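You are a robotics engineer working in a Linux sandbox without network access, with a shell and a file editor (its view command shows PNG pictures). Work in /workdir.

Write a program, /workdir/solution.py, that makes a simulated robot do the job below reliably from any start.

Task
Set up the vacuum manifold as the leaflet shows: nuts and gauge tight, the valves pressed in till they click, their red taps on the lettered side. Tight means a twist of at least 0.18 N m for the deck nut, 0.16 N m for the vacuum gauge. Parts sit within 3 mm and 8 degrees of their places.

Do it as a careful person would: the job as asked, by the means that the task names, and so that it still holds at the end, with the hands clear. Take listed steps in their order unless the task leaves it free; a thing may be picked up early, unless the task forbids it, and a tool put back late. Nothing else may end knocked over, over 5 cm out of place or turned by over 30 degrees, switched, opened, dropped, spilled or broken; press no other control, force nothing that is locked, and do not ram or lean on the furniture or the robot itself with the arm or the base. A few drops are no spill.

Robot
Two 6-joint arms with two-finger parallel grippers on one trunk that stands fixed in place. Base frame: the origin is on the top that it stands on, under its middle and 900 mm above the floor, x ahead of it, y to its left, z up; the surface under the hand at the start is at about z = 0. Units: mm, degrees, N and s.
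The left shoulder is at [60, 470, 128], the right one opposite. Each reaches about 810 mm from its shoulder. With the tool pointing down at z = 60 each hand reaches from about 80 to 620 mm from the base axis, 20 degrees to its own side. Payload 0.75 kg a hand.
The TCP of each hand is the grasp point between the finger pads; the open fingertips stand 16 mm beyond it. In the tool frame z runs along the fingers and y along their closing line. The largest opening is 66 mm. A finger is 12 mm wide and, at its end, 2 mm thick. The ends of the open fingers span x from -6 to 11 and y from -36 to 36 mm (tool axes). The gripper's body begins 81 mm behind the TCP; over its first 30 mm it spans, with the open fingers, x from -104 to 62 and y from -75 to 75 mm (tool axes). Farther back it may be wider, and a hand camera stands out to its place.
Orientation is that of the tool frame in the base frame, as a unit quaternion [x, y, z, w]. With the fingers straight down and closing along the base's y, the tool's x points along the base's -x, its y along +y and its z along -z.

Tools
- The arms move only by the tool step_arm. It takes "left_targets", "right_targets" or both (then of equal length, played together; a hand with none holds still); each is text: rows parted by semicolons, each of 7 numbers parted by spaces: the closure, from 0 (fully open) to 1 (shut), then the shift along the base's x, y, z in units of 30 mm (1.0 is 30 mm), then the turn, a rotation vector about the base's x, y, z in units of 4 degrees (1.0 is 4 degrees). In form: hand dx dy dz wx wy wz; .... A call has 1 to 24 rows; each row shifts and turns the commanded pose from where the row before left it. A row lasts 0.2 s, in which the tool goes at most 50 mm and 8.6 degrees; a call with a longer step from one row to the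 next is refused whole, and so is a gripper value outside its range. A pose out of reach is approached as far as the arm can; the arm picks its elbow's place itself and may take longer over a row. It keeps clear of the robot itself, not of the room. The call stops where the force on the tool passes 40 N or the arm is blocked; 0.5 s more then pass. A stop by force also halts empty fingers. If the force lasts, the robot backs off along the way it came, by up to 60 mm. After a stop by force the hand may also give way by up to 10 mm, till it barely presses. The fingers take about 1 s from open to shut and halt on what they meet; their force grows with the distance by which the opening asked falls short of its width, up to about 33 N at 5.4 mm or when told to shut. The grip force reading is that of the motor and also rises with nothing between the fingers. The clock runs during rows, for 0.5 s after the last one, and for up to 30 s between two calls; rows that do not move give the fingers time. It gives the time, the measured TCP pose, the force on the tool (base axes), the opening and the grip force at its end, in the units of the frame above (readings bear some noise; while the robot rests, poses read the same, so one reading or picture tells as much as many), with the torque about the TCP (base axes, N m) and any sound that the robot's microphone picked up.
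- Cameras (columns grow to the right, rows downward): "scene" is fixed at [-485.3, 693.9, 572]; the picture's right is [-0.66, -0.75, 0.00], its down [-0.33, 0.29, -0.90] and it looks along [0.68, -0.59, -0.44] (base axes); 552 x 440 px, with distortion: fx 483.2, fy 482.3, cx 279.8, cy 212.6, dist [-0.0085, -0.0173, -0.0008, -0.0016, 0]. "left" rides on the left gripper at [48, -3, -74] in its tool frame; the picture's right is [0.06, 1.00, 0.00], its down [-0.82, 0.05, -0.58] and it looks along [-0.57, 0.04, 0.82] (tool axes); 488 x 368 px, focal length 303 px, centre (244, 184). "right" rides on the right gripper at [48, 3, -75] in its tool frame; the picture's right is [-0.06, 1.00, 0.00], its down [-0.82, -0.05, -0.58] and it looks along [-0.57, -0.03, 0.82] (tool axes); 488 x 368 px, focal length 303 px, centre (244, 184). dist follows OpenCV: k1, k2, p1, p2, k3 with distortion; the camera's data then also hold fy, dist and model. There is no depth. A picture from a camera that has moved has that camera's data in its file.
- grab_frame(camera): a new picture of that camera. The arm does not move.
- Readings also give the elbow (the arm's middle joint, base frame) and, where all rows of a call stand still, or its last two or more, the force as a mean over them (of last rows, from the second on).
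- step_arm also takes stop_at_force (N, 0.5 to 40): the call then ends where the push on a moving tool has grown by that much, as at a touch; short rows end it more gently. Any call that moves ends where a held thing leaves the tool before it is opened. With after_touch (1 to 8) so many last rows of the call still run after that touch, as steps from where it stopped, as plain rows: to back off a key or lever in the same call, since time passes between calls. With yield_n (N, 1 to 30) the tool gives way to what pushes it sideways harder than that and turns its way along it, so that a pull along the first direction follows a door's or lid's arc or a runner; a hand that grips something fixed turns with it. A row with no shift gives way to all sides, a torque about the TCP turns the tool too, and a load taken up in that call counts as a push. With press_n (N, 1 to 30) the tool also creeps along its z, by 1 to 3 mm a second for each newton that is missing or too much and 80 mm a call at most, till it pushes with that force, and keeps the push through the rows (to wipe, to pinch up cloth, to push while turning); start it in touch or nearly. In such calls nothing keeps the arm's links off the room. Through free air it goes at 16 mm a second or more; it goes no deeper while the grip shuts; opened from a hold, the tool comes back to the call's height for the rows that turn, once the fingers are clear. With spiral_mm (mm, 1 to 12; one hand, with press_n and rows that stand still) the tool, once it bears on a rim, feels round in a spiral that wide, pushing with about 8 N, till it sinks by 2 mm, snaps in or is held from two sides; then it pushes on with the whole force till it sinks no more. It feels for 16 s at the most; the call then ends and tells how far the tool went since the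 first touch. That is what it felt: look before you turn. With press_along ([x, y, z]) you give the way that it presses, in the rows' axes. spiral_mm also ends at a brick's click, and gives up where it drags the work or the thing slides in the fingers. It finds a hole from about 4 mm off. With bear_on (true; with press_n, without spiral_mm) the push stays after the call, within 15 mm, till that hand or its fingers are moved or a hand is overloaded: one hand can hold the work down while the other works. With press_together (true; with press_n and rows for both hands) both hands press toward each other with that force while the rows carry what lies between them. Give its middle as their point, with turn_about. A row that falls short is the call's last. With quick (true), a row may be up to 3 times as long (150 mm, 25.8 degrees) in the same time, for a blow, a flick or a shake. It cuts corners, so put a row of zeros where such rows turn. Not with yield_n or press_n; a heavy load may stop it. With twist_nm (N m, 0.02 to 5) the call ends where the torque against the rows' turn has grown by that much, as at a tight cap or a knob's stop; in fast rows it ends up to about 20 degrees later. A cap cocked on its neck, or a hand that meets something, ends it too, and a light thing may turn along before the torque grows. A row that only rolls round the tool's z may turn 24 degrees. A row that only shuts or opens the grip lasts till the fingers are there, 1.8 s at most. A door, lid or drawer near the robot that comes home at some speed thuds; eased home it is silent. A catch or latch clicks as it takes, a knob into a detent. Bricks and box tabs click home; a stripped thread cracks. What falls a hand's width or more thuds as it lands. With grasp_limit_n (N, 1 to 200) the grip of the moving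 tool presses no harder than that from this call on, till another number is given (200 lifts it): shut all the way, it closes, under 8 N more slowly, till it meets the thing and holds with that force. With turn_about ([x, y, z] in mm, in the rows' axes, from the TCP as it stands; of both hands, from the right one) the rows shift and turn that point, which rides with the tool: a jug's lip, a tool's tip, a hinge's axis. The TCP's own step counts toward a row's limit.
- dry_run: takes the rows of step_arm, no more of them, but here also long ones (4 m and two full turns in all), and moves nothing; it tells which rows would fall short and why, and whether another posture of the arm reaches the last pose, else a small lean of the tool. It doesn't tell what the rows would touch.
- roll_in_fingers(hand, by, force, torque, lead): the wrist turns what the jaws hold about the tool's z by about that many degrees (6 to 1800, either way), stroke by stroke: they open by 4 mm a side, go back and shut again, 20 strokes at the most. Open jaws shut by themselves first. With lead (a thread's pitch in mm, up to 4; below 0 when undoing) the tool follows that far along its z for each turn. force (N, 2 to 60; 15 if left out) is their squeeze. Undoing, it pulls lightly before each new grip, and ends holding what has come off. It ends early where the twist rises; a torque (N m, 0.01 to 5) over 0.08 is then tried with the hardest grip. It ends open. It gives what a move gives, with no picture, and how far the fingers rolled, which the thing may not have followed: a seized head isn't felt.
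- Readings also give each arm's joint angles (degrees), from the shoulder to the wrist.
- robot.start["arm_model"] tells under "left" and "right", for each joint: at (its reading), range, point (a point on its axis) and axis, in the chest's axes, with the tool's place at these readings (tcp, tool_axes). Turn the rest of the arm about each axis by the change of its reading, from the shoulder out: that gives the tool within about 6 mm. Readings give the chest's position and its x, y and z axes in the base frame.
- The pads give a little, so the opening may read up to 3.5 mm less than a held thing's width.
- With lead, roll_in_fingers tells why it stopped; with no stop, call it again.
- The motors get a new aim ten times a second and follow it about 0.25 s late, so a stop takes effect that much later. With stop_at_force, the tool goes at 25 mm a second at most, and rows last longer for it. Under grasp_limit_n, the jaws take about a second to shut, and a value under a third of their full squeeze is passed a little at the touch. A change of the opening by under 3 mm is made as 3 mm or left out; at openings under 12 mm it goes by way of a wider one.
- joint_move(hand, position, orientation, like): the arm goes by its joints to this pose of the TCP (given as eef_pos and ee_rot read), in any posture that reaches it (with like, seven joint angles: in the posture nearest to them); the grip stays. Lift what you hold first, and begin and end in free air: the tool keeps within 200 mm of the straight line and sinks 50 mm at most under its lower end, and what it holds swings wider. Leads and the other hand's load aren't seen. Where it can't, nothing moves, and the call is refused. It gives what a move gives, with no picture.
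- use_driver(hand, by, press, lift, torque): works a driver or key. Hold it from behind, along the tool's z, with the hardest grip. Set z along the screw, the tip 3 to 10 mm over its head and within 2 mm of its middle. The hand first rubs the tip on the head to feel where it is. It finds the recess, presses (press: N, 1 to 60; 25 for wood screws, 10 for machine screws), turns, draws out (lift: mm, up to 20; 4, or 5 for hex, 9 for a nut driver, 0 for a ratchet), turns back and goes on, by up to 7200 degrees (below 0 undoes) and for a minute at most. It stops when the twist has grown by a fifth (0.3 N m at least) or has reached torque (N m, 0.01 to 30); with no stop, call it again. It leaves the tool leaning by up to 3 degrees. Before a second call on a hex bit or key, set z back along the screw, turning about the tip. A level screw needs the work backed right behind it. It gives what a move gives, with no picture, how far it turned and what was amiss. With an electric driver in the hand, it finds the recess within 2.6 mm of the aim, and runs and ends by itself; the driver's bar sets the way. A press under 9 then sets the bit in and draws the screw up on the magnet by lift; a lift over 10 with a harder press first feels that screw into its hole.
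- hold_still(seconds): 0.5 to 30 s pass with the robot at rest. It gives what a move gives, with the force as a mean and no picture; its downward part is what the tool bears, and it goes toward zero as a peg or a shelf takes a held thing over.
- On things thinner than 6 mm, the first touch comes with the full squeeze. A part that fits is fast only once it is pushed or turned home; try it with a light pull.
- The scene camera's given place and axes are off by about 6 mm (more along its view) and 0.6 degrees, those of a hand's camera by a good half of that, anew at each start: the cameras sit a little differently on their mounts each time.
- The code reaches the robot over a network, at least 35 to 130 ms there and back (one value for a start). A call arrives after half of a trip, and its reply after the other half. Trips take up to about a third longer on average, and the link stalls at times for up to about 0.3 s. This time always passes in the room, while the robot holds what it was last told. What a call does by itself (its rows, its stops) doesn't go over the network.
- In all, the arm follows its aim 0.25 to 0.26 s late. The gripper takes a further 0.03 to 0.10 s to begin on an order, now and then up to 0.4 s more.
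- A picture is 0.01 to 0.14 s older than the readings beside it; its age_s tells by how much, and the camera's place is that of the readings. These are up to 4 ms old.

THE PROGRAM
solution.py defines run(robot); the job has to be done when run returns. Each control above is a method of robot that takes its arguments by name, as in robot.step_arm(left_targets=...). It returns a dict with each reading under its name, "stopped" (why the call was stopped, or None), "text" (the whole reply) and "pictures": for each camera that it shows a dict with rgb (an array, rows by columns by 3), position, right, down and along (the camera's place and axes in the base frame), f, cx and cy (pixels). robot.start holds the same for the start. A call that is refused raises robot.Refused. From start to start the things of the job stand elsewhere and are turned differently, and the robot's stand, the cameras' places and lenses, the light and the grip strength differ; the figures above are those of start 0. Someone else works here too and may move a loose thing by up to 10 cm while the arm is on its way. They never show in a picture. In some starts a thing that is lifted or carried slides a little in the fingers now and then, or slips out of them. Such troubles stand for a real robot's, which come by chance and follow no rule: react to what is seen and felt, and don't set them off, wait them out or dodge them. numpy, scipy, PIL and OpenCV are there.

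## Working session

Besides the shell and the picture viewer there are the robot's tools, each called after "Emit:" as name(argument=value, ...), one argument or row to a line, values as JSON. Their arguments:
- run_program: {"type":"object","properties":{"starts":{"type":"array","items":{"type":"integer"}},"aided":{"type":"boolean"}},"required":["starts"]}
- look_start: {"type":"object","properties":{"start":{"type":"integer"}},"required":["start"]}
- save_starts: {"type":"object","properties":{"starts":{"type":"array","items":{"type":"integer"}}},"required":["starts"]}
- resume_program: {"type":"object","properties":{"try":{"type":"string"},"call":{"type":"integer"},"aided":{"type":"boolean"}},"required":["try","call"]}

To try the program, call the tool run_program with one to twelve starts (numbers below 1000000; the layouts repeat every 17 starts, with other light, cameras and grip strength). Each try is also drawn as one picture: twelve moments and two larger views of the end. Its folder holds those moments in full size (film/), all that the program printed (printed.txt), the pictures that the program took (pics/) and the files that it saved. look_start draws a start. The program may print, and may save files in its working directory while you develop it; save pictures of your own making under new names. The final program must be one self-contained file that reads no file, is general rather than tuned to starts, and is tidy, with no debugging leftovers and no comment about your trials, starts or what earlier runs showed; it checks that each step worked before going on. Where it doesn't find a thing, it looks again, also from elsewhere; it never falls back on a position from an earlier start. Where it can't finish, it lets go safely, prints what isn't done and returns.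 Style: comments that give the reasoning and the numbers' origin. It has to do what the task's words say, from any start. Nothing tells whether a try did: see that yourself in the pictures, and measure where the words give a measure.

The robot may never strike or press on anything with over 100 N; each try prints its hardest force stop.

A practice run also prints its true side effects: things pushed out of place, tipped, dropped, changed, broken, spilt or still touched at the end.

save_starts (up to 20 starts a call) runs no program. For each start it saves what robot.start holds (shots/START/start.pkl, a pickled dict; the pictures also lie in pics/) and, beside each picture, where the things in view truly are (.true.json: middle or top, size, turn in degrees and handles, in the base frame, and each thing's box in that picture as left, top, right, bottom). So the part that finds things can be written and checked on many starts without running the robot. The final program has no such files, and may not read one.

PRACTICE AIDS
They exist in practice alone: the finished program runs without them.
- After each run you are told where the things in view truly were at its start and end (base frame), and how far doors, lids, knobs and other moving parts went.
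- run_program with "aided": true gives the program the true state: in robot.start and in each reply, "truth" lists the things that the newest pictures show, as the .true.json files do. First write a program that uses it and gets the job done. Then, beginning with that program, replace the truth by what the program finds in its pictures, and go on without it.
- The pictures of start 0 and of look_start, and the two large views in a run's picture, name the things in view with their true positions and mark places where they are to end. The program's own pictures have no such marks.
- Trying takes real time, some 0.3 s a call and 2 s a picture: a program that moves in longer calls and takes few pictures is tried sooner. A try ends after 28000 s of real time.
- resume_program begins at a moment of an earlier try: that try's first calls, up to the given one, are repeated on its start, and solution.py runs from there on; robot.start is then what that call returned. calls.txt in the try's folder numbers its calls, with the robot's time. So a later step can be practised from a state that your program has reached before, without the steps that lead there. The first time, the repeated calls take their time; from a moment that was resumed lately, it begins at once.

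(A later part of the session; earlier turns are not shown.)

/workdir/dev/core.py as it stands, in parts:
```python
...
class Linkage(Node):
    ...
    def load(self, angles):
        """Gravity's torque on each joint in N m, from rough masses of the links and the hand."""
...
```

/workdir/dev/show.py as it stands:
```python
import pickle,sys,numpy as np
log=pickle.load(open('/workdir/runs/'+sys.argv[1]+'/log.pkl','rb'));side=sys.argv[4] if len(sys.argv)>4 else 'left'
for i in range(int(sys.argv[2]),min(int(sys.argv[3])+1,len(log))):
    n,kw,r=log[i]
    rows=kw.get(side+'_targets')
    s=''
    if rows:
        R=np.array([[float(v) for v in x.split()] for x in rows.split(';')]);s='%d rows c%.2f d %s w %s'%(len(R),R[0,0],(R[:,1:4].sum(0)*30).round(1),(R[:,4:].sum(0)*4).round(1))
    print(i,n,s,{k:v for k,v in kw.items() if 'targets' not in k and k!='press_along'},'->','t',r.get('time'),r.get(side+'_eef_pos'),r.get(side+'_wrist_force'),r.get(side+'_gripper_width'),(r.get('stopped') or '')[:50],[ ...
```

View /workdir/dev/m.png

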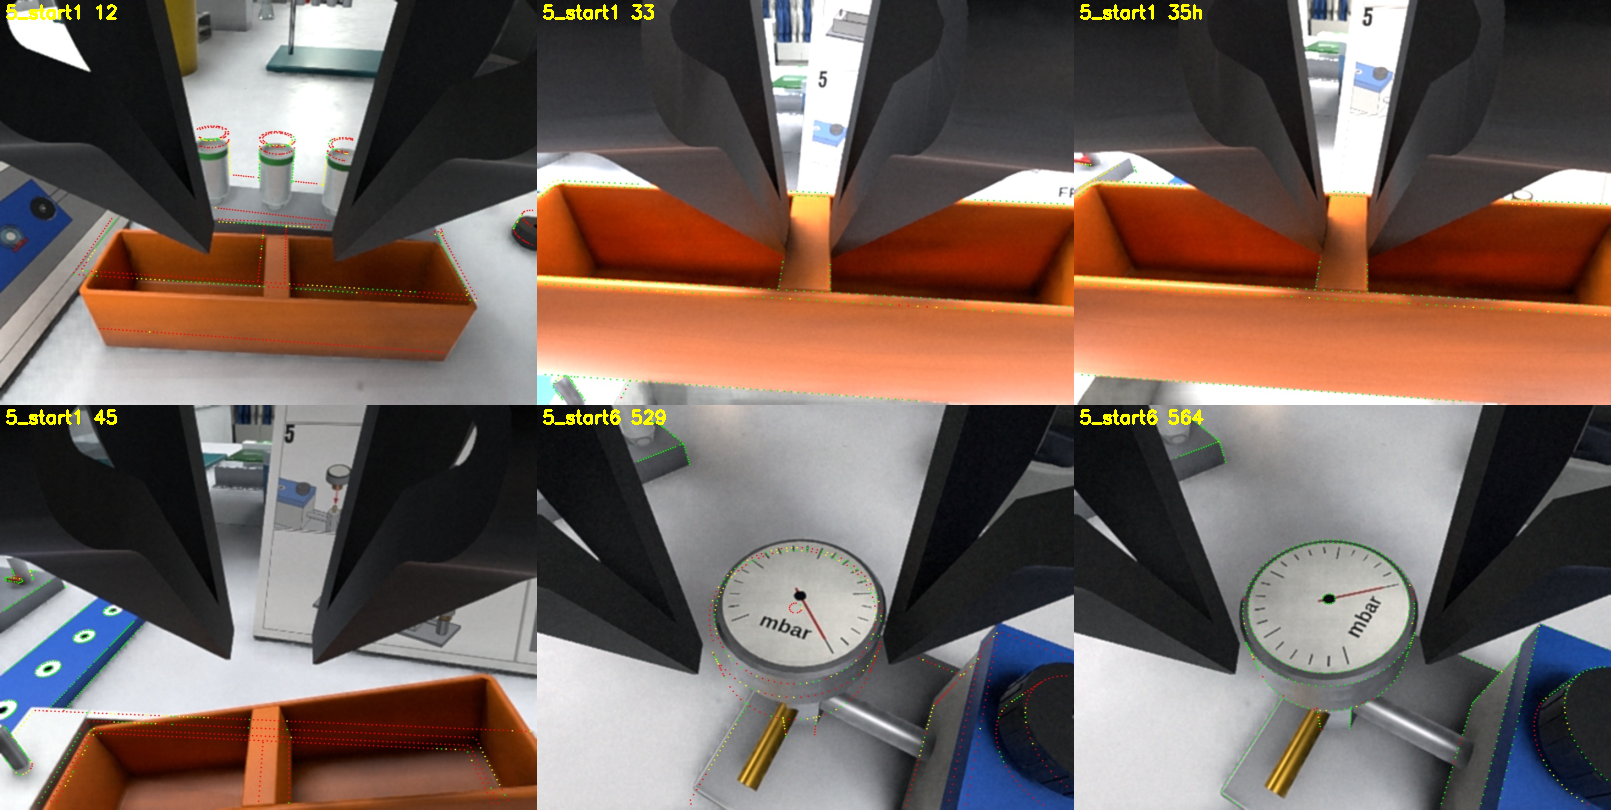

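```bash
cd /workdir && python dev/show.py 035_start2 804 811; python - <<'E'
import pickle
log=pickle.load(open('/workdir/runs/035_start2/log.pkl','rb'))
for i in (806,809): print(log[i][2]['text'][:700]);print(log[i][1])
print(log[804][2]['left_joint angles'])
E
python dev/show.py 035_start2 856 864
```

```text
804 step_arm 6 rows c1.00 d [-0.4 -0.2 40. ] w [-0.   0.  -0.2] {} -> t 1223.2 [166.7, -80.7, 90.7] [-0.2, -3.4, -1.0] 21.8  []
805 grab_frame  {'camera': 'left'} -> t None None None None  []
806 step_arm 20 rows c1.00 d [ 70.7 238.6 135.4] w [ -3.3   2.6 -66.3] {} -> t 1225.2 [162.6, -69.4, 251.8] [-0.3, 7.5, -3.3] 21.8  []
807 grab_frame  {'camera': 'left'} -> t None None None None  []
808 grab_frame  {'camera': 'left'} -> t None None None None  []
809 step_arm 12 rows c1.00 d [ 74.9 227.5 -50.5] w [ -2.3  -0.5 -65. ] {} -> t 1229.2 [237.3, 158.1, 203.4] [-0.7, -1.4, 0.5] 21.8  []
810 grab_frame  {'camera': 'left'} -> t None None None None  []
811 step_arm 3 rows c1.00 d [6.1 3.  0.1] w [ 0.2 -1.7 -0.1] {} -> t 1231.3 [244.3, 163.4, 202.9] [1.4, -1.9, 1.4] 21.7  []
time: 1225.2
left_eef_pos: [162.6, -69.4, 251.8]
left_ee_rot: [0.268, 0.955, -0.039, 0.119]
left_wrist_force: [-0.3, 7.5, -3.3]
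left_wrist_torque: [-0.14, 0.04, -0.04]
left_gripper_width: 21.8
left_gripper_force: 28.6
left_joint angles: [83.1, 45.5, 0.0, 14.7, -11.5, 110.1, 46.8]
left_elbow: [90.9, 216.2, 295.9]
left hand out of reach, approached as far as the arm can: row 5 (row 5: the arm is stretched; short by 6.0 mm and 0.0 degrees)
right_eef_pos: [300.5, -375.8, 229.0]
right_ee_rot: [-0.265, 0.964, 0.035, -0.004]
right_wrist_force: [-0.4, -0.7, 0.6]
right_wrist_torque: [-0.02, 0.03, -0.01]
right_gripper_width: 57.5
right_gripper_force: 0.2
right_joint angles: [18.3, -19.0, 0.0, 109.5, 4
{'left_targets': '1.00000 -0.08919 0.06405 1.48633 -0.29755 -0.00243 -0.10306;1.00000 -0.03446 0.13074 1.07746 -0.00054 0.00089 -0.04206;1.00000 -0.03291 0.13209 1.07591 0.00080 -0.00361 -0.04705;1.00000 0.01809 0.03369 0.46307 0.49360 -0.02790 -0.03265;1.00000 -0.02227 0.10310 1.07175 0.00713 -0.02011 -0.06441;1.00000 0.41953 0.48824 0.59107 -0.17676 0.13089 -1.18961;1.00000 0.37905 0.36339 0.15502 0.19001 0.09244 -1.21261;1.00000 0.37982 0.36200 0.15548 0.19085 0.08897 -1.21628;1.00000 0.27755 0.46626 0.08279 0.05959 0.09836 -1.15791;1.00000 0.27840 0.46480 0.08326 0.06009 0.09481 -1.16125;1.00000 0.27945 0.46354 0.08363 0.06071 0.09070 -1.16635;1.00000 0.24650 0.79890 0.00772 -0.10215 0.10353 -1.64979;1.00000 0.24815 0.79659 0.00838 -0.10099 0.09637 -1.65559;1.00000 0.07097 0.84534 -0.11649 -0.27703 0.01834 -1.54227;1.00000 0.07263 0.84340 -0.11587 -0.27580 0.01135 -1.54701;1.00000 -0.09468 0.83997 -0.24607 -0.42083 -0.10679 -1.41843;1.00000 -0.09293 0.83828 -0.24546 -0.41939 -0.11367 -1.42219;1.00000 0.01558 -0.00625 -0.99561 0.00118 -0.00045 0.04573;1.00000 0.00000 0.00000 0.00000 0.00000 0.00000 0.00000;1.00000 0.03872 -0.07457 -0.10819 0.17175 0.08925 -0.00382'}
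time: 1229.2
left_eef_pos: [237.3, 158.1, 203.4]
left_ee_rot: [0.736, 0.662, -0.123, 0.073]
left_wrist_force: [-0.7, -1.4, 0.5]
left_wrist_torque: [-0.05, -0.02, 0.01]
left_gripper_width: 21.8
left_gripper_force: 28.9
left_joint angles: [53.0, -6.5, 0.0, 103.7, 13.8, 73.6, -46.0]
left_elbow: [75.0, 450.1, 433.0]
right_eef_pos: [300.5, -375.8, 229.0]
right_ee_rot: [-0.265, 0.964, 0.035, -0.004]
right_wrist_force: [0.3, 0.8, 0.2]
right_wrist_torque: [-0.03, 0.04, -0.01]
right_gripper_width: 57.5
right_gripper_force: 0.0
right_joint angles: [18.3, -19.0, 0.0, 109.5, 4.0, 89.7, -12.6]
right_elbow: [21.1, -483.1, 431.3]
left joints allow a turn about the tool's z of: [130.0, -220.0]
chest positio
{'left_targets': '1.00000 0.24869 0.83899 0.03455 -0.23456 0.04311 -1.59612;1.00000 0.23970 0.76700 -0.18238 -0.05758 -0.00266 -1.60590;1.00000 0.24267 0.76285 -0.18051 -0.05797 -0.01267 -1.61764;1.00000 0.24431 0.76000 -0.17921 -0.05799 -0.01965 -1.62369;1.00000 0.24553 0.75771 -0.17827 -0.05761 -0.02579 -1.62776;1.00000 0.24655 0.75599 -0.17797 -0.05549 -0.03119 -1.62956;1.00000 0.24758 0.75404 -0.17720 -0.05516 -0.03726 -1.63330;1.00000 0.24861 0.75268 -0.17716 -0.05277 -0.04294 -1.63523;1.00000 0.21271 0.80332 -0.19152 0.06118 0.03366 -1.66206;1.00000 0.24631 0.74828 -0.17619 -0.06191 -0.03232 -1.64420;1.00000 0.00000 0.00000 0.00000 0.00000 0.00000 0.00000;1.00000 0.07534 -0.11837 -0.09693 0.06316 0.00623 0.02303'}
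[82.8, 38.1, 0.0, 60.0, -11.1, 73.2, 54.8]
856 step_arm 4 rows c0.47 d [  1.5 -31.6 -34. ] w [-0.9  0.1 -0.1] {} -> t 1301.2 [257.0, -72.2, 84.2] [-4.4, 11.4, -3.3] 34.2  []
857 grab_frame  {'camera': 'left'} -> t None None None None  []
858 step_arm 3 rows c0.47 d [ 7.7 -2.9 -1.3] w [-0.4 -0.1  0. ] {} -> t 1302.6 [264.3, -75.7, 85.1] [-2.4, 6.1, -0.6] 34.2  []
859 step_arm 4 rows c0.47 d [-2.2 -0.5 -9.7] w [ 0.1 -0.  -0.1] {} -> t 1304.0 [263.9, -78.2, 80.1] [5.5, -11.2, 9.3] 34.3  []
860 step_arm 4 rows c0.47 d [-3.   1.1 -9.4] w [ 0.5  0.2 -0.1] {} -> t 1305.4 [262.0, -78.5, 79.7] [3.7, -6.7, 10.3] 34.3  []
861 step_arm 5 rows c0.47 d [ -2.4   1.  -11.8] w [ 0.7  0.2 -0.1] {} -> t 1307.0 [259.9, -79.8, 79.6] [5.0, -10.4, 17.7] 34.3  []
862 step_arm 6 rows c0.47 d [ -1.3   1.8 -13.3] w [ 1.   0.2 -0.1] {} -> t 1308.8 [259.3, -80.7, 79.5] [2.9, -6.0, 23.8] 34.2  []
863 step_arm 11 rows c0.47 d [ -0.8   3.3 -25.7] w [ 2.3  0.6 -0.2] {'stop_at_force': 12} -> t 1311.2 [258.6, -82.2, 79.7] [-2.2, 4.2, -1.4] 34.2 stopped in row 9 (left hand): the force on the too []
864 step_arm 1 rows c1.00 d [0. 0. 0.] w [0. 0. 0.] {} -> t 1312.5 [260.7, -82.4, 82.6] [-1.3, 4.2, -0.1] 0.0  []
```

```bash
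cd /workdir && sed -n '/===== funnel 3/,$p' runs/035_start4/log.txt | cut -c1-190 | head -24; grep "SEATED\|heard" runs/035_start3/log.txt | cut -c1-170 | tail -22;  sed -n '/===== funnel 1/,$p' runs/035_start3/log.txt | grep "look\|hold"| tail -22 | cut -c1-170
```

```text
===== funnel 3
877 t1273 l look frack:73/91 f3:131/145 f4:86/123 base:95/139 gauge:121/151
879 t1275 l look frack:59/75 f3:168/184 f4:83/100 base:36/59
884 t1282 l approach miss [ 0.59  0.59  1.82 -0.28 -0.17 -0.06]
885 t1284 l stop_a=12 tips [214.27 -72.43  36.08] F [ 0.8 -2.9  0.3] Tz -0.02 j6 -54 w 34.6 row 5: F  stops so far: 1, the hardest at 40 N
886 t1285 l PICKED funnel 3 w 21.8 heading -30 lean 15
888 t1286 l hold funnel 3:115/124 in tool [ 8.96 -0.21 46.24] tilt 14.6 w 21.8
890 t1288 l hold funnel 3:112/125 in tool [ 8.6  -0.1  46.57] tilt 14.5 w 21.8
891 t1288 l look frack:34/45 f4:68/102 f3:112/126
895 t1298 r look base:319/456 deck:278/326 gauge:105/169 n1:35/38 n2:60/85 v1:46/59 v2:43/55 v3:46/51 v4:35/39 c1:36/67 c2:24/57 c3:41/52 c4:18/19 f1:69/74 f2:8/8 frack:36/37 f4:37/42
895 t1298 r find manifold base NO
897 t1304 r look base:243/254 deck:153/161 gauge:89/131 n2:37/57 v1:31/37 v2:13/16 v3:9/14 c1:32/52 f1:72/76 frack:147/147 f4:62/89 vrack:50/50
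897 t1304 r find manifold base NO
899 t1307 r look base:251/264 deck:109/123 gauge:90/118 n2:37/46 v1:26/36 v2:9/19 v3:11/18 v4:10/13 c1:23/47 c2:2/7 frack:110/114 f4:49/73
899 t1307 r find manifold base NO
901 t1311 r look base:215/228 deck:61/71 gauge:83/99 n2:32/41 v1:21/29 v2:4/10 frack:119/121 f4:43/61
901 t1311 r find manifold base NO
903 t1317 r look 
903 t1317 r find manifold base NO
906 t1326 r look frack:63/74 f4:20/29
906 t1326 r find manifold base NO
909 t1337 r look 
909 t1337 r find manifold base NO
911 t1343 r look frack:128/129 f4:85/103 base:63/111
66 t117 l SEATED waste trough:406/444 [ 0.04 -0.63  0.21  0.13 -0.04  0.1 ] base (232.6 112.4 0.1 yaw -106.5 tilt 0.1)
96 t158 l SEATED deck:363/369 [-0.09 -0.97 -0.11 -0.13 -0.01  0.05] base (230.4 112.2 0.1 yaw -106.7 tilt 0.1)
204 t345 l SEATED nut 1:97/129 [ 0.17  0.03 -0.07  0.74  0.08 -0.01] base (230.3 114.0 -0.1 yaw -106.4 tilt 0.1)
360 t609 l SEATED nut 2:90/126 [ 0.01  0.05  0.04 -0.07 -0.48 -0.  ] base (227.3 115.2 0.1 yaw -107.7 tilt 0.1)
474 t787 r SEATED gauge:201/232 [-0.36  0.26  0.67  0.04 -0.38  0.01] base (226.4 112.9 0.3 yaw -108.0 tilt 0.1)
507 t835 l NOT SEATED valve 1:136/150 [ 0.2  -0.06  4.38  1.91 -0.74 -0.25] base (227.6 113.8 0.2 yaw -107.8 tilt 0.1)
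515 t846 l press_=30 tips [218.75  84.3  104.44] F [ 2.5 -1.3 34.8] Tz -0.01 j6 -50 w 5.8  heard: snap
519 t852 l SEATED valve 1:129/147 [ 0.13  0.03  0.54  2.15 -0.81  0.11] base (227.3 113.8 0.3 yaw -107.8 tilt 0.1)
547 t891 l press_=15 tips [230.79 123.11  85.78] F [ 1.7 -3.3 18.2] Tz 0.02 j6 -46 w 12.5  heard: snap
551 t896 l SEATED valve 2:131/145 [ 0.06 -0.04  0.27  1.68 -0.33  0.05] base (227.7 114.0 0.3 yaw -107.8 tilt 0.1)
579 t934 l press_=15 tips [243.61 160.92  87.1 ] F [ 1.9 -3.2 18.5] Tz 0.02 j6 -41 w 12.5  heard: snap
583 t939 l SEATED valve 3:132/140 [ 0.17 -0.07  0.44  1.53 -0.24  0.13] base (228.0 113.8 0.2 yaw -107.8 tilt 0.1)
611 t978 l press_=15 tips [255.26 199.33  85.91] F [ 2.6 -1.9 16.9] Tz -0.03 j6 -34 w 12.5  heard: snap
615 t982 l SEATED valve 4:125/143 [ 0.28 -0.24  0.54  1.44 -1.59  0.04] base (228.0 113.8 0.1 yaw -107.9 tilt 0.0)
646 t1026 l SEATED column 1:92/127 [-0.06 -0.28 -0.76  0.7  -0.42 -0.01] base (227.7 113.6 0.1 yaw -107.9 tilt 0.0)
677 t1071 l SEATED column 2:92/125 [ 0.12 -0.13 -1.19  0.04  0.32 -0.  ] base (227.8 113.8 0.1 yaw -107.9 tilt 0.0)
713 t1120 l SEATED column 3:101/125 [ 0.17 -0.08 -1.25  0.36 -0.1  -0.01] base (228.0 113.7 0.0 yaw -107.8 tilt 0.0)
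744 t1164 l SEATED column 4:86/123 [ 0.39  0.12 -1.43 -0.02  0.66 -0.  ] base (227.7 114.0 -0.0 yaw -107.9 tilt 0.1)
798 t1245 l SEATED funnel 1:171/179 [-0.   -0.2   0.02  1.58 -1.14 -0.  ] base (227.3 113.6 -0.2 yaw -107.8 tilt 0.1)
829 t1291 l SEATED funnel 2:173/182 [ 0.   -0.01  0.1   0.81 -0.86 -0.  ] base (227.2 113.3 -0.0 yaw -107.7 tilt 0.1)
861 t1338 l NOT SEATED funnel 3:38/178 [0. 0. 0. 0. 0. 0.] base (226.9 114.5 -0.0 yaw -107.6 tilt 0.1)
766 t1197 r look frack:106/138 f2:144/170 f3:166/179 f4:122/163
770 t1208 l look frack:83/96 f1:136/148 f2:64/72 base:105/145 gauge:12/23
772 t1210 l look frack:75/94 f1:182/189 f2:56/63 base:50/51
782 t1222 l hold funnel 1:106/116 in tool [10.77  0.23 53.21] tilt 14.3 w 21.2
784 t1226 l hold funnel 1:110/115 in tool [ 9.84  0.01 53.79] tilt 13.7 w 21.2
785 t1226 l look base:78/113 deck:65/65 n2:63/93 c1:68/91 f1:110/115
787 t1228 l hold funnel 1:109/116 in tool [ 9.64  0.02 54.04] tilt 13.6 w 21.2
798 t1245 l look base:93/131 deck:80/86 gauge:114/148 v1:51/64 c1:20/34 frack:50/52 f2:47/71 f3:55/76 f4:56/72
801 t1252 l look frack:58/88 f2:130/146 f3:111/126 f4:54/67 base:137/190 gauge:32/62
803 t1254 l look frack:49/73 f2:164/179 f3:93/97 f4:36/46 base:113/133 gauge:8/17
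813 t1266 l hold funnel 2:114/121 in tool [11.16 -0.32 48.31] tilt 15.1 w 21.8
815 t1272 l hold funnel 2:116/121 in tool [10.54 -0.37 48.55] tilt 14.6 w 21.8
816 t1272 l look base:64/96 deck:91/105 v1:57/65 c1:23/48 c2:70/94 f2:116/121
818 t1274 l hold funnel 2:114/121 in tool [10.19 -0.23 49.06] tilt 14.5 w 21.8
829 t1291 l look base:97/138 deck:113/119 gauge:48/63 v2:47/53 c2:27/47 f1:142/158 frack:72/77 f3:52/70 f4:49/70
832 t1299 l look frack:76/92 f3:147/152 f4:119/130 base:127/164 gauge:103/121
834 t1300 l look frack:60/78 f3:167/180 f4:84/89 base:81/91 gauge:19/19
844 t1313 l hold funnel 3:121/124 in tool [10.7   0.75 52.4 ] tilt 14.7 w 21.8
846 t1315 l hold funnel 3:116/121 in tool [11.11  0.65 52.4 ] tilt 15.2 w 21.8
847 t1315 l look base:49/55 deck:46/46 gauge:45/79 n2:18/20 frack:48/55 f4:79/105 f3:113/120
849 t1319 l hold funnel 3:112/119 in tool [10.57  0.76 52.61] tilt 14.7 w 21.8
861 t1338 l look base:101/150 deck:107/126 gauge:19/29 v3:30/49 c3:16/36 f1:33/129 f2:37/151 frack:60/71 f4:41/60
```

```bash
cd /workdir && ls && wc -l src/*.py dev/*.py && cat src/a_geometry.py src/b_shapes.py
```

```text
dev
pics
runs
shots
solution.py
src
start0
    92 src/a_geometry.py
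   231 src/b_shapes.py
   161 src/c_vision.py
   197 src/d_world.py
   307 src/e_arm.py
   182 src/f_bench.py
   219 src/g_hands.py
    83 src/h_job.py
    61 dev/ba0.py
    48 dev/ba1.py
    53 dev/ba2.py
     4 dev/build.py
    20 dev/cases.py
  1472 dev/core.py
   123 dev/dbg.py
    91 dev/edge0.py
    50 dev/fing.py
     9 dev/g.py
    28 dev/k1.py
    27 dev/k2.py
     8 dev/k3.py
    24 dev/k4.py
     6 dev/k5.py
    20 dev/k6.py
    39 dev/kin0.py
    29 dev/lib0.py
    14 dev/mont.py
    14 dev/ov.py
     6 dev/ov2.py
    36 dev/ring.py
    64 dev/shapes0.py
     9 dev/show.py
    12 dev/sum.py
    30 dev/t_cmd.py
    21 dev/t_find.py
     6 dev/t_match.py
    22 dev/t_stiff.py
    11 dev/v.py
    19 dev/vis0.py
    12 dev/zoom.py
  3860 total
"""Sets up the vacuum manifold: trough, deck, nuts, gauge, valves, columns, funnels.

The arms' readings are off by centimetres while the fits leave about a millimetre.  So the parts
are modelled by their edges, and every hand picture refines, in one Kalman filter, where the parts
are, how they sit in the fingers and what the errors of the arms and cameras are.
Units: mm, degrees (radians inside twists), N.  Poses are 4 x 4 matrices.
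"""
from collections import namedtuple
from functools import partial

import cv2
import numpy as np
from scipy.spatial.transform import Rotation

UP = np.array([0.0, 0.0, 1.0])
DEG = np.pi / 180


class Trouble(Exception):
    """A step that could not be done."""


# ---------------------------------------------------------------------------- geometry

def frame(rotation=None, origin=(0, 0, 0)):
    pose = np.eye(4)
    pose[:3, 3] = origin
    if rotation is not None:
        pose[:3, :3] = rotation
    return pose


def rotation_of(vector):
    return cv2.Rodrigues(np.array(vector, float))[0]


def vector_of(rotation):
    return Rotation.from_matrix(rotation).as_rotvec()


def at(x=0.0, y=0.0, z=0.0, yaw=0.0):
    return frame(rotation_of(UP * yaw * DEG), (x, y, z))


def inv(pose):
    return frame(pose[:3, :3].T, -pose[:3, :3].T @ pose[:3, 3])


def exp(twist):
    return frame(rotation_of(twist[3:]), twist[:3])


def apply(pose, points):
    return np.asarray(points, float) @ pose[:3, :3].T + pose[:3, 3]


def gap(start, end):
    """The shift and the turn, in world axes, that lead from one pose to another."""
    return np.r_[end[:3, 3] - start[:3, 3], vector_of(end[:3, :3] @ start[:3, :3].T)]


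def adjoint(pose):
    """Turns a small motion in a frame's own axes into one about the world's origin."""
    rotation = pose[:3, :3]
    out = np.zeros((6, 6))
    out[:3, :3] = out[3:, 3:] = rotation
    out[:3, 3:] = np.cross(pose[:3, 3], rotation.T).T
    return out


def yaw_of(pose):
    return np.arctan2(pose[1, 0], pose[0, 0]) / DEG


def tilt_of(pose):
    return np.arccos(np.clip(abs(pose[2, 2]), 0, 1)) / DEG


def wrap(angle, period=360):
    return (angle + period / 2) % period - period / 2


def spread(shift, turn):
    """Standard deviations of a twist, from mm and degrees (one value or one per axis)."""
    return np.r_[np.broadcast_to(shift, 3), np.broadcast_to(turn, 3) * DEG]


def pointing(x, y, z, yaw=0.0, lean=0.0):
    """A tool pose with the fingers down; the camera looks towards yaw, and lean tips them so."""
    return at(x, y, z, yaw) @ frame(rotation_of([0, (180 - lean) * DEG, 0]))


# ---------------------------------------------------------------------------- the parts' edges

# How the colour changes across an edge: the weights of red, green and blue that are larger on
# the inner side.  ANY takes either sign; NONE marks an edge that does not show.
ANY, LIGHT, DARK, BLUE, WARM, RED, GREEN, NONE = range(8)
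TINT = np.array([[1 / 3] * 3, [1 / 3] * 3, [-1 / 3] * 3, [-.6, 0, .6], [.6, 0, -.6],
                 [.6, -.6, 0], [-.4, .8, -.4], [0, 0, 0]], np.float32)


class Shape:
    """Points on a part's edges, and boxes and drums for what it hides.

    A row holds the point, the edge's direction, the normals of its two faces, the outward
    direction, the colour change as an outline and as a fold, and the edge's number.
    """

    def __init__(self):
        self.rows = np.zeros((0, 18))
        self.tubes, self.boxes, self.drums = [], [], []

    def add(self, points, along, face1, face2, outward, rim, fold):
        vectors = [np.broadcast_to(v, points.shape) for v in (along, face1, face2, outward)]
        marks = np.tile([rim, fold, len(self.rows)], (len(points), 1))
        self.rows = np.vstack([self.rows, np.hstack([points, *vectors, marks])])

    def line(self, start, end, face1, face2, rim=ANY, fold=ANY, step=2.0):
        start, end = np.array(start, float), np.array(end, float)
        length = np.linalg.norm(end - start)
        count = max(2, round(length / step))
        points = start + (np.arange(count)[:, None] + .5) / count * (end - start)
        self.add(points, (end - start) / length, face1, face2, np.add(face1, face2), rim, fold)

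    def box(self, low, high, rim=ANY, fold=ANY, solid=True, upright=True, foot=True, step=2.0):
        corners, axes = np.array([low, high], float), np.eye(3)
        for axis in range(3 if upright else 2):
            i, j = [k for k in range(3) if k != axis]
            for side_i in (0, 1):
                for side_j in (0, 1) if foot or axis == 2 else (1,):
                    ends = corners.copy()
                    ends[:, i], ends[:, j] = corners[side_i, i], corners[side_j, j]
                    self.line(*ends, axes[i] * (2 * side_i - 1), axes[j] * (2 * side_j - 1),
                              rim, fold, step)
        if solid:
            self.boxes.append(corners)

    def hollow(self, x, half_length, half_width, z):
        """The upper edge of a rectangular recess."""
        for side in (-1, 1):
            dx, dy = side * half_length, side * half_width
            self.line((x - half_length, dy, z), (x + half_length, dy, z), UP, (0, -side, 0))
            self.line((x + dx, -half_width, z), (x + dx, half_width, z), UP, (-side, 0, 0))

    def ring(self, radius, z, rim=ANY, fold=ANY, face=1, x=0.0):
        """The upper (face 1) or lower (face -1) rim of a cylinder, or a flat circle (face 0)."""
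        angle = np.linspace(0, 2 * np.pi, int(np.clip(6 * radius, 16, 90)), endpoint=False)
        out = np.c_[np.cos(angle), np.sin(angle), 0 * angle]
        faces = (UP * face, out, out + UP * face, rim, fold) if face else (UP, UP, out, rim, rim)
        self.add((x, 0, z) + radius * out, np.cross(UP, out), *faces)

    def tube(self, radius, low, high, kind=ANY, x=0.0):
        self.tubes.append((x, radius, low, high, kind))
        self.drums.append((x, radius, low, high))

    def edges(self, eye):
        """All rows, with the outlines of the cylinders as they show from this place."""
        rows = [self.rows]
        for number, (x, radius, low, high, kind) in enumerate(self.tubes):
            toward = np.r_[eye[0] - x, eye[1], 0]
            distance = max(np.linalg.norm(toward), radius * 1.01)
            toward /= distance
            for side in (-1, 1):
                out = rotation_of(UP * side * np.arccos(radius / distance)) @ toward
                heights = np.arange(low + .6, high, 1.2)
                block = np.tile(np.r_[(x, 0, 0) + radius * out, UP, toward, -toward, out,
                                      kind, kind, -1 - number], (len(heights), 1))
                block[:, 2] = heights
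                rows.append(block)
        return np.vstack(rows)

    def corners(self):
        """The corners of a box round it."""
        low, high = self.rows[:, :3].min(0) * (1, 1, 0), self.rows[:, :3].max(0)
        return np.array([low, high])

    def hides(self, points, eye):
        """Which points lie behind the solids; these are shrunk so as to spare their own edges."""
        ray = eye - points
        ray[np.abs(ray) < 1e-6] = 1e-6
        hidden = np.zeros(len(points), bool)
        for low, high in self.boxes:
            a, b = (low + .3 - points) / ray, (high - .3 - points) / ray
            enter, leave = np.minimum(a, b).max(1), np.maximum(a, b).min(1)
            hidden |= (leave > np.maximum(enter, 0)) & (enter < 1)
        for x, radius, low, high in self.drums:
            offset = points[:, :2] - (x, 0)
            square, mixed = (ray[:, :2] ** 2).sum(1), (offset * ray[:, :2]).sum(1)
            root = mixed ** 2 - square * ((offset ** 2).sum(1) - (radius - .3) ** 2)
            half = np.sqrt(np.maximum(root, 0))
            a, b = (low + .3 - points[:, 2]) / ray[:, 2], (high - .3 - points[:, 2]) / ray[:, 2]
            enter = np.maximum((-mixed - half) / square, np.minimum(a, b))
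            leave = np.minimum((-mixed + half) / square, np.maximum(a, b))
            hidden |= (root > 0) & (leave > np.maximum(enter, 0)) & (enter < 1)
        return hidden


# The parts' sizes were measured in pictures.  Each origin is under the part's middle.
# The base's x runs towards the gauge post; its lettered side, opposite the barb, faces -y.
BODY_X, BODY_TOP, STUD_TOP = -30.0, 60.0, 84.0
POST_X, POST_TOP, BRASS_TOP = 142.6, 50.0, 61.0
STUDS = (-105.0, 105.0)                       # along the deck, from its middle
PORTS = (-60.0, -20.0, 20.0, 60.0)
RACK_HOLES = (-67.5, -22.5, 22.5, 67.5)
DECK_TOP, TROUGH_TOP, NUT_TOP, GAUGE_TOP = 12.0, 43.0, 15.0, 35.0
VALVE_TOP, COLUMN_TOP, FUNNEL_TOP = 41.0, 36.0, 58.0


def base_shape():
    shape = Shape()
    top = BODY_TOP - .4                       # what shows as the edge is the middle of a chamfer
    shape.box((-164.7, -49.5, 0), (164.7, 49.5, 9.5), upright=False, foot=False)
    shape.box((BODY_X - 119.9, -28.8, 9.5), (BODY_X + 119.9, 28.8, top), solid=False)
    shape.hollow(BODY_X, 90.2, 24.2, top)
    for low, high in (((-120, -29), (120, -24.2)), ((-120, 24.2), (120, 29)),
                      ((-120, -29), (-90.2, 29)), ((90.2, -29), (120, 29))):
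        shape.boxes.append(np.array([(*low, 0), (*high, top)]) + (BODY_X, 0, 0))
    for stud in STUDS:
        shape.tube(2.9, top, STUD_TOP - .5, x=BODY_X + stud)
        shape.ring(2.9, STUD_TOP - .5, fold=NONE, x=BODY_X + stud)
        shape.ring(2.9, top, face=-1, x=BODY_X + stud)
    shape.tube(3, POST_TOP, BRASS_TOP, WARM, POST_X)
    shape.ring(3, BRASS_TOP, WARM, NONE, x=POST_X)
    shape.ring(3, POST_TOP, WARM, face=-1, x=POST_X)
    for k in range(6):
        first, face, corner, next_face = (at(yaw=60 * k + 30 * i)[:3, 0] for i in (1, 2, 3, 4))
        first, corner = 12 * first + (POST_X, 0, 0), 12 * corner + (POST_X, 0, 0)
        shape.line(first + UP * POST_TOP, corner + UP * POST_TOP, UP, face)
        shape.line(corner + UP * 10, corner + UP * POST_TOP, face, next_face)
    shape.drums.append((POST_X, 10.4, 0, POST_TOP))
    return shape


def deck_shape():
    shape = Shape()
    top = DECK_TOP - .2
    shape.box((-120, -29, 0), (120, 29, top), BLUE)
    for port in PORTS:
        shape.ring(8.55, top, WARM, face=0, x=port)       # white is warmer than the deck's blue
        shape.ring(3.2, top, DARK, face=0, x=port)
    for stud in STUDS:
        shape.ring(3.4, top, DARK, face=0, x=stud)
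    return shape


def trough_shape():
    shape = Shape()
    top = TROUGH_TOP - .2
    shape.box((-87.8, -22.1, 2), (87.8, 22.1, top), WARM, upright=False)
    shape.hollow(0, 85.4, 19.7, top)
    for side in (-1, 1):
        shape.line((5.9 * side, -19.7, top), (5.9 * side, 19.7, top), UP, (side, 0, 0))
    return shape


def rack_shape(half_width):
    shape = Shape()
    shape.box((-89.7, -half_width, 0), (89.7, half_width, 18), foot=False)
    return shape


def nut_shape():
    shape = Shape()
    shape.ring(13, NUT_TOP - .1, DARK)
    shape.ring(3.2, NUT_TOP, DARK, face=0)
    shape.ring(13, 2.2, DARK, face=-1)
    shape.tube(13, 2.2, NUT_TOP, DARK)
    return shape


def gauge_shape():
    shape = Shape()
    shape.ring(1.5, GAUGE_TOP, DARK, face=0)
    shape.ring(19.6, GAUGE_TOP, face=0)
    shape.ring(20.85, GAUGE_TOP - .1, fold=NONE)
    shape.ring(22, 33.55, rim=NONE)
    shape.ring(22, 17.9, face=-1)
    shape.tube(22, 17.9, 33.55)
    shape.tube(7.3, 0, 17.9, WARM)
    shape.ring(7.3, 0, WARM, face=-1)
    return shape


def valve_shape():
    """The tap is on its -y side."""
    shape = Shape()
    shape.ring(6.85, VALVE_TOP, face=0)
    shape.ring(4.8, VALVE_TOP, face=0)
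    shape.ring(3.1, VALVE_TOP - 1.65, DARK, face=0)
    shape.tube(6.85, 10, VALVE_TOP - 1.65)
    shape.box((-8.8, -12.65, 17.2), (8.8, -10, 19.8), RED, NONE, step=1)
    return shape


def column_shape():
    shape = Shape()
    shape.ring(7.5, COLUMN_TOP, BLUE)
    shape.ring(5.8, COLUMN_TOP, DARK, face=0)
    shape.ring(4.3, COLUMN_TOP - 1.5, DARK, face=0)
    shape.tube(6.3, 10, COLUMN_TOP - 3)
    shape.ring(6.3, 10, face=-1)
    shape.drums.append((0, 7.5, COLUMN_TOP - 3, COLUMN_TOP - 1.5))
    return shape


def funnel_shape():
    shape = Shape()
    shape.ring(11.55, FUNNEL_TOP)
    shape.ring(9.65, FUNNEL_TOP, face=0)
    shape.ring(11.55, 53, GREEN, GREEN, face=-1)
    shape.tube(11.55, 25, 53)
    shape.drums += [(0, 11.55, 53, FUNNEL_TOP - 1.5), (0, 9, 20, 25)]
    return shape


def finger_outline(opening, side):
    """A finger's outline as its camera sees it, in the tool frame, from the base of its far edge
    round the tip to its knuckle; fitted to pictures at several openings."""
    corners = np.array([(-25.4, 6.3, -45), (-2.56, -.1, 17), (7.3, .1, 17.5), (7.3, 1, 17.5),
                        (14.8, 17.5, -20), (17.4, 23.2, -33), (17.4, 120, -33)])
    return (corners + (0, opening / 2, 0)) * (1, side, 1)
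```

```bash
cd /workdir && cat src/c_vision.py
```

```text
# ---------------------------------------------------------------------------- pictures

class Picture:
    """A hand camera's picture, white-balanced, with the searches for edges in it."""

    def __init__(self, data):
        rgb = data["rgb"].astype(np.float32)
        sample = rgb[::4, ::4].reshape(-1, 3)
        light = sample.mean(1)
        grey = (light >= np.median(light)) & (np.ptp(sample, axis=1) < .4 * light + 1)
        # Most of what is bright is the grey bench or white paper: scale that to a neutral 150.
        white = np.median(sample[grey] if grey.sum() > 50 else sample, 0) + 1
        self.rgb = cv2.GaussianBlur(rgb * (150 / white).astype(np.float32), (0, 0), .6)
        self.focal = data["f"]
        self.centre = np.array([data["cx"], data["cy"]]) - .5      # in pixel indices
        self.size = np.array(rgb.shape[1::-1])
        self.fingers = np.zeros(rgb.shape[:2], np.uint8)
        self.slopes = [cv2.Sobel(self.rgb, -1, *order, scale=.25) for order in ((1, 0), (0, 1))]

    def project(self, points):
        return points[..., :2] / np.maximum(points[..., 2:], 1) * self.focal + self.centre

    def mask_fingers(self, tool_in_camera, opening):
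        for side in (-1, 1):
            outline = self.project(apply(tool_in_camera, finger_outline(opening, side)))
            below = outline[1] + 3 * (outline[0] - outline[1])
            polygon = np.vstack([below, outline, (outline[-1, 0], below[1])])
            cv2.fillPoly(self.fingers, [polygon.round().astype(np.int32)], 1)
        self.fingers = cv2.dilate(self.fingers, np.ones((7, 7)))

    def shows(self, pixels):
        inside = ((pixels > 3) & (pixels < self.size - 4)).all(-1)
        u, v = np.moveaxis(np.clip(pixels.round().astype(int), 0, self.size - 1), -1, 0)
        return inside & (self.fingers[v, u] == 0)

    def normals(self, pose, points, along, outward):
        """The pixels of edge points and the edges' outward normals there."""
        pixels = self.project(apply(pose, points))
        along, outward = (self.project(apply(pose, points + .05 * v)) - pixels
                          for v in (along, outward))
        normal = along[:, ::-1] * (1, -1) / (np.linalg.norm(along, axis=1)[:, None] + 1e-9)
        return pixels, normal * np.where((normal * outward).sum(1) < 0, -1, 1)[:, None]

    def visible(self, shape, pose, screens=()):
        """A shape's edge points that show, about 2.5 px apart: points, pixels, normals, kinds.

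        The poses are in the camera's frame; screens are other shapes with theirs.
        """
        eye = inv(pose)[:3, 3]
        rows = shape.edges(eye)
        sight = eye - rows[:, :3]
        sight /= np.linalg.norm(sight, axis=1)[:, None]
        facing = np.array([(rows[:, k:k + 3] * sight).sum(1) for k in (6, 9)])
        rows[:, 15] = np.where(facing.min(0) > 0, rows[:, 16], rows[:, 15])
        seen = apply(pose, rows[:, :3])
        rows = rows[(facing.max(0) > .03) & (rows[:, 15] != NONE) & (seen[:, 2] > 20)
                    & self.shows(self.project(seen))]
        for other, other_pose in [(shape, pose), *screens]:
            if len(rows):
                back = inv(other_pose)
                rows = rows[~other.hides(apply(back @ pose, rows[:, :3]), back[:3, 3])]
        pixels, normal = self.normals(pose, rows[:, :3], rows[:, 3:6], rows[:, 12:15])
        keep = np.unique(np.c_[pixels // 2.5, rows[:, 17]], axis=0, return_index=True)[1]
        return rows[keep, :3], pixels[keep], normal[keep], rows[keep, 15].astype(int)

    def search(self, pixels, normal, kind, reach):
        """The three strongest edges of the right kind along each normal: offsets, strengths."""
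        steps = np.arange(-reach - 1, reach + 1.01, .5)
        profile = 0
        for aside in (-1, 0, 1):
            line = (pixels + aside * normal[:, ::-1] * (1, -1))[:, None]
            line = (line + steps[:, None] * normal[:, None]).astype(np.float32)
            profile += cv2.remap(self.rgb, line, None, cv2.INTER_CUBIC,
                                 borderMode=cv2.BORDER_REPLICATE) / 3
        value = np.einsum("ndc,nc->nd", profile, TINT[kind])
        slope = value[:, :-2] - value[:, 2:]
        slope = np.where(kind[:, None] == ANY, np.abs(slope), slope)
        before, here, after = slope[:, :-2], slope[:, 1:-1], slope[:, 2:]
        peak = np.where((here >= before) & (here > after) & (here > 2.5), here, 0)  # over the grain
        offset = steps[2:-2] + .25 * (before - after) / np.minimum(before - 2 * here + after, -1e-6)
        best = np.argsort(-peak, 1)[:, :3]
        strength = np.take_along_axis(peak, best, 1)
        strength[strength < .25 * strength[:, :1]] = 0
        return np.where(strength > 0, np.take_along_axis(offset, best, 1), 99), strength

    def best_shift(self, pixels, normal, kind, sigma):
        """The shift, expected to be about sigma px, that lays the most points on edges."""
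        reach = int(min(3 * sigma, 40))
        steps = np.arange(-reach, reach + 1, 1 + reach // 20)
        shifts = np.stack(np.meshgrid(steps, steps), -1).reshape(-1, 2)
        score = np.zeros(len(shifts))
        every = 1 + len(pixels) // 200
        for pixel, (nx, ny), k in zip(pixels[::every], normal[::every], kind[::every]):
            u, v = np.clip(pixel.round().astype(int) + shifts, 0, self.size - 1).T
            du, dv = (slope[v, u] @ TINT[k] for slope in self.slopes)
            score += edge_score(du * nx + dv * ny, du * ny - dv * nx, k) * (self.fingers[v, u] == 0)
        score *= np.exp(-.03 * (shifts ** 2).sum(1) / sigma ** 2)
        return shifts[score.argmax()]

    def scan(self, camera, parts, low, high, yaws, count=4):
        """The likeliest places of a thing that stands on the bench between two corners (x, y).

        Seen from above, the plane of a level edge shifts just as the thing does.  So the picture
        is redrawn on each such plane and the edges are slid over it, turn by turn.
        """
        cell, margin = 2.0, 90
        rows = np.vstack([np.c_[apply(pose, shape.rows[:, :3]), shape.rows[:, 12:15] @ pose[:3, :3].T,
                                shape.rows[:, 15]][shape.rows[:, [8, 11]].max(1) > .9]
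                          for shape, pose in parts])
        rows = rows[rows[:, 6] != NONE]
        for shape, pose in parts:
            rows = rows[~shape.hides(apply(inv(pose), rows[:, :3]), 1e5 * UP)]
        rows = rows[::1 + len(rows) // 200]
        xs, ys = (np.arange(a - margin * cell, b + margin * cell, cell) for a, b in zip(low, high))
        grid = np.stack(np.meshgrid(xs, ys, [0.0], indexing="ij"), -1)[:, :, 0]
        nx, ny = len(xs) - 2 * margin, len(ys) - 2 * margin
        planes, maps = {}, {}

        def response(z, kind, direction):
            if z not in planes:
                pixels = self.project(apply(inv(camera), grid + UP * z))
                flat = cv2.remap(cv2.GaussianBlur(self.rgb, (0, 0), .7), pixels.astype(np.float32),
                                 None, cv2.INTER_LINEAR)
                planes[z] = ([cv2.Sobel(flat, -1, *order, scale=.25) for order in ((0, 1), (1, 0))],
                             cv2.erode(self.shows(pixels).astype(np.uint8), np.ones((3, 3))))
            if (z, kind, direction) not in maps:
                (dx, dy), shown = planes[z]
                dx, dy = dx @ TINT[kind], dy @ TINT[kind]
                c, s = np.cos(direction * np.pi / 12), np.sin(direction * np.pi / 12)
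                value = edge_score(dx * c + dy * s, dx * s - dy * c, kind).astype(np.float32)
                # A point that shows no edge counts against the place; a hidden one is neutral.
                maps[z, kind, direction] = (cv2.dilate(value, np.ones((3, 3))) - .3) * shown
            return maps[z, kind, direction]

        best, best_yaw = np.full((nx, ny), -1e9, np.float32), np.zeros((nx, ny))
        for yaw in yaws:
            turn = at(yaw=yaw)
            cells = (apply(turn, rows[:, :3])[:, :2] / cell).round().astype(int) + margin
            out = apply(turn, rows[:, 3:6])
            directions = (np.arctan2(out[:, 1], out[:, 0]) * 12 / np.pi).round().astype(int) % 24
            score = np.zeros((nx, ny), np.float32)
            for (i, j), direction, row in zip(cells, directions, rows):
                score += response(round(row[2]), int(row[6]), direction)[i:i + nx, j:j + ny]
            score = cv2.blur(score, (3, 3))
            best_yaw[score > best] = yaw
            best = np.maximum(best, score)
        places = []
        for _ in range(count):
            i, j = np.unravel_index(best.argmax(), best.shape)
            if best[i, j] > .36 * len(rows):
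                places.append(at(xs[i + margin], ys[j + margin], 0, best_yaw[i, j]))
            best[max(i - 6, 0):i + 7, max(j - 6, 0):j + 7] = -1e9
        return places


def edge_score(across, along, kind):
    """Near 1 where the colour changes clearly, straight across the edge and in the right sense."""
    across = np.abs(across) if kind == ANY else np.maximum(-across, 0)
    return across ** 2 / (across ** 2 + 8 * along ** 2 + 25)
```

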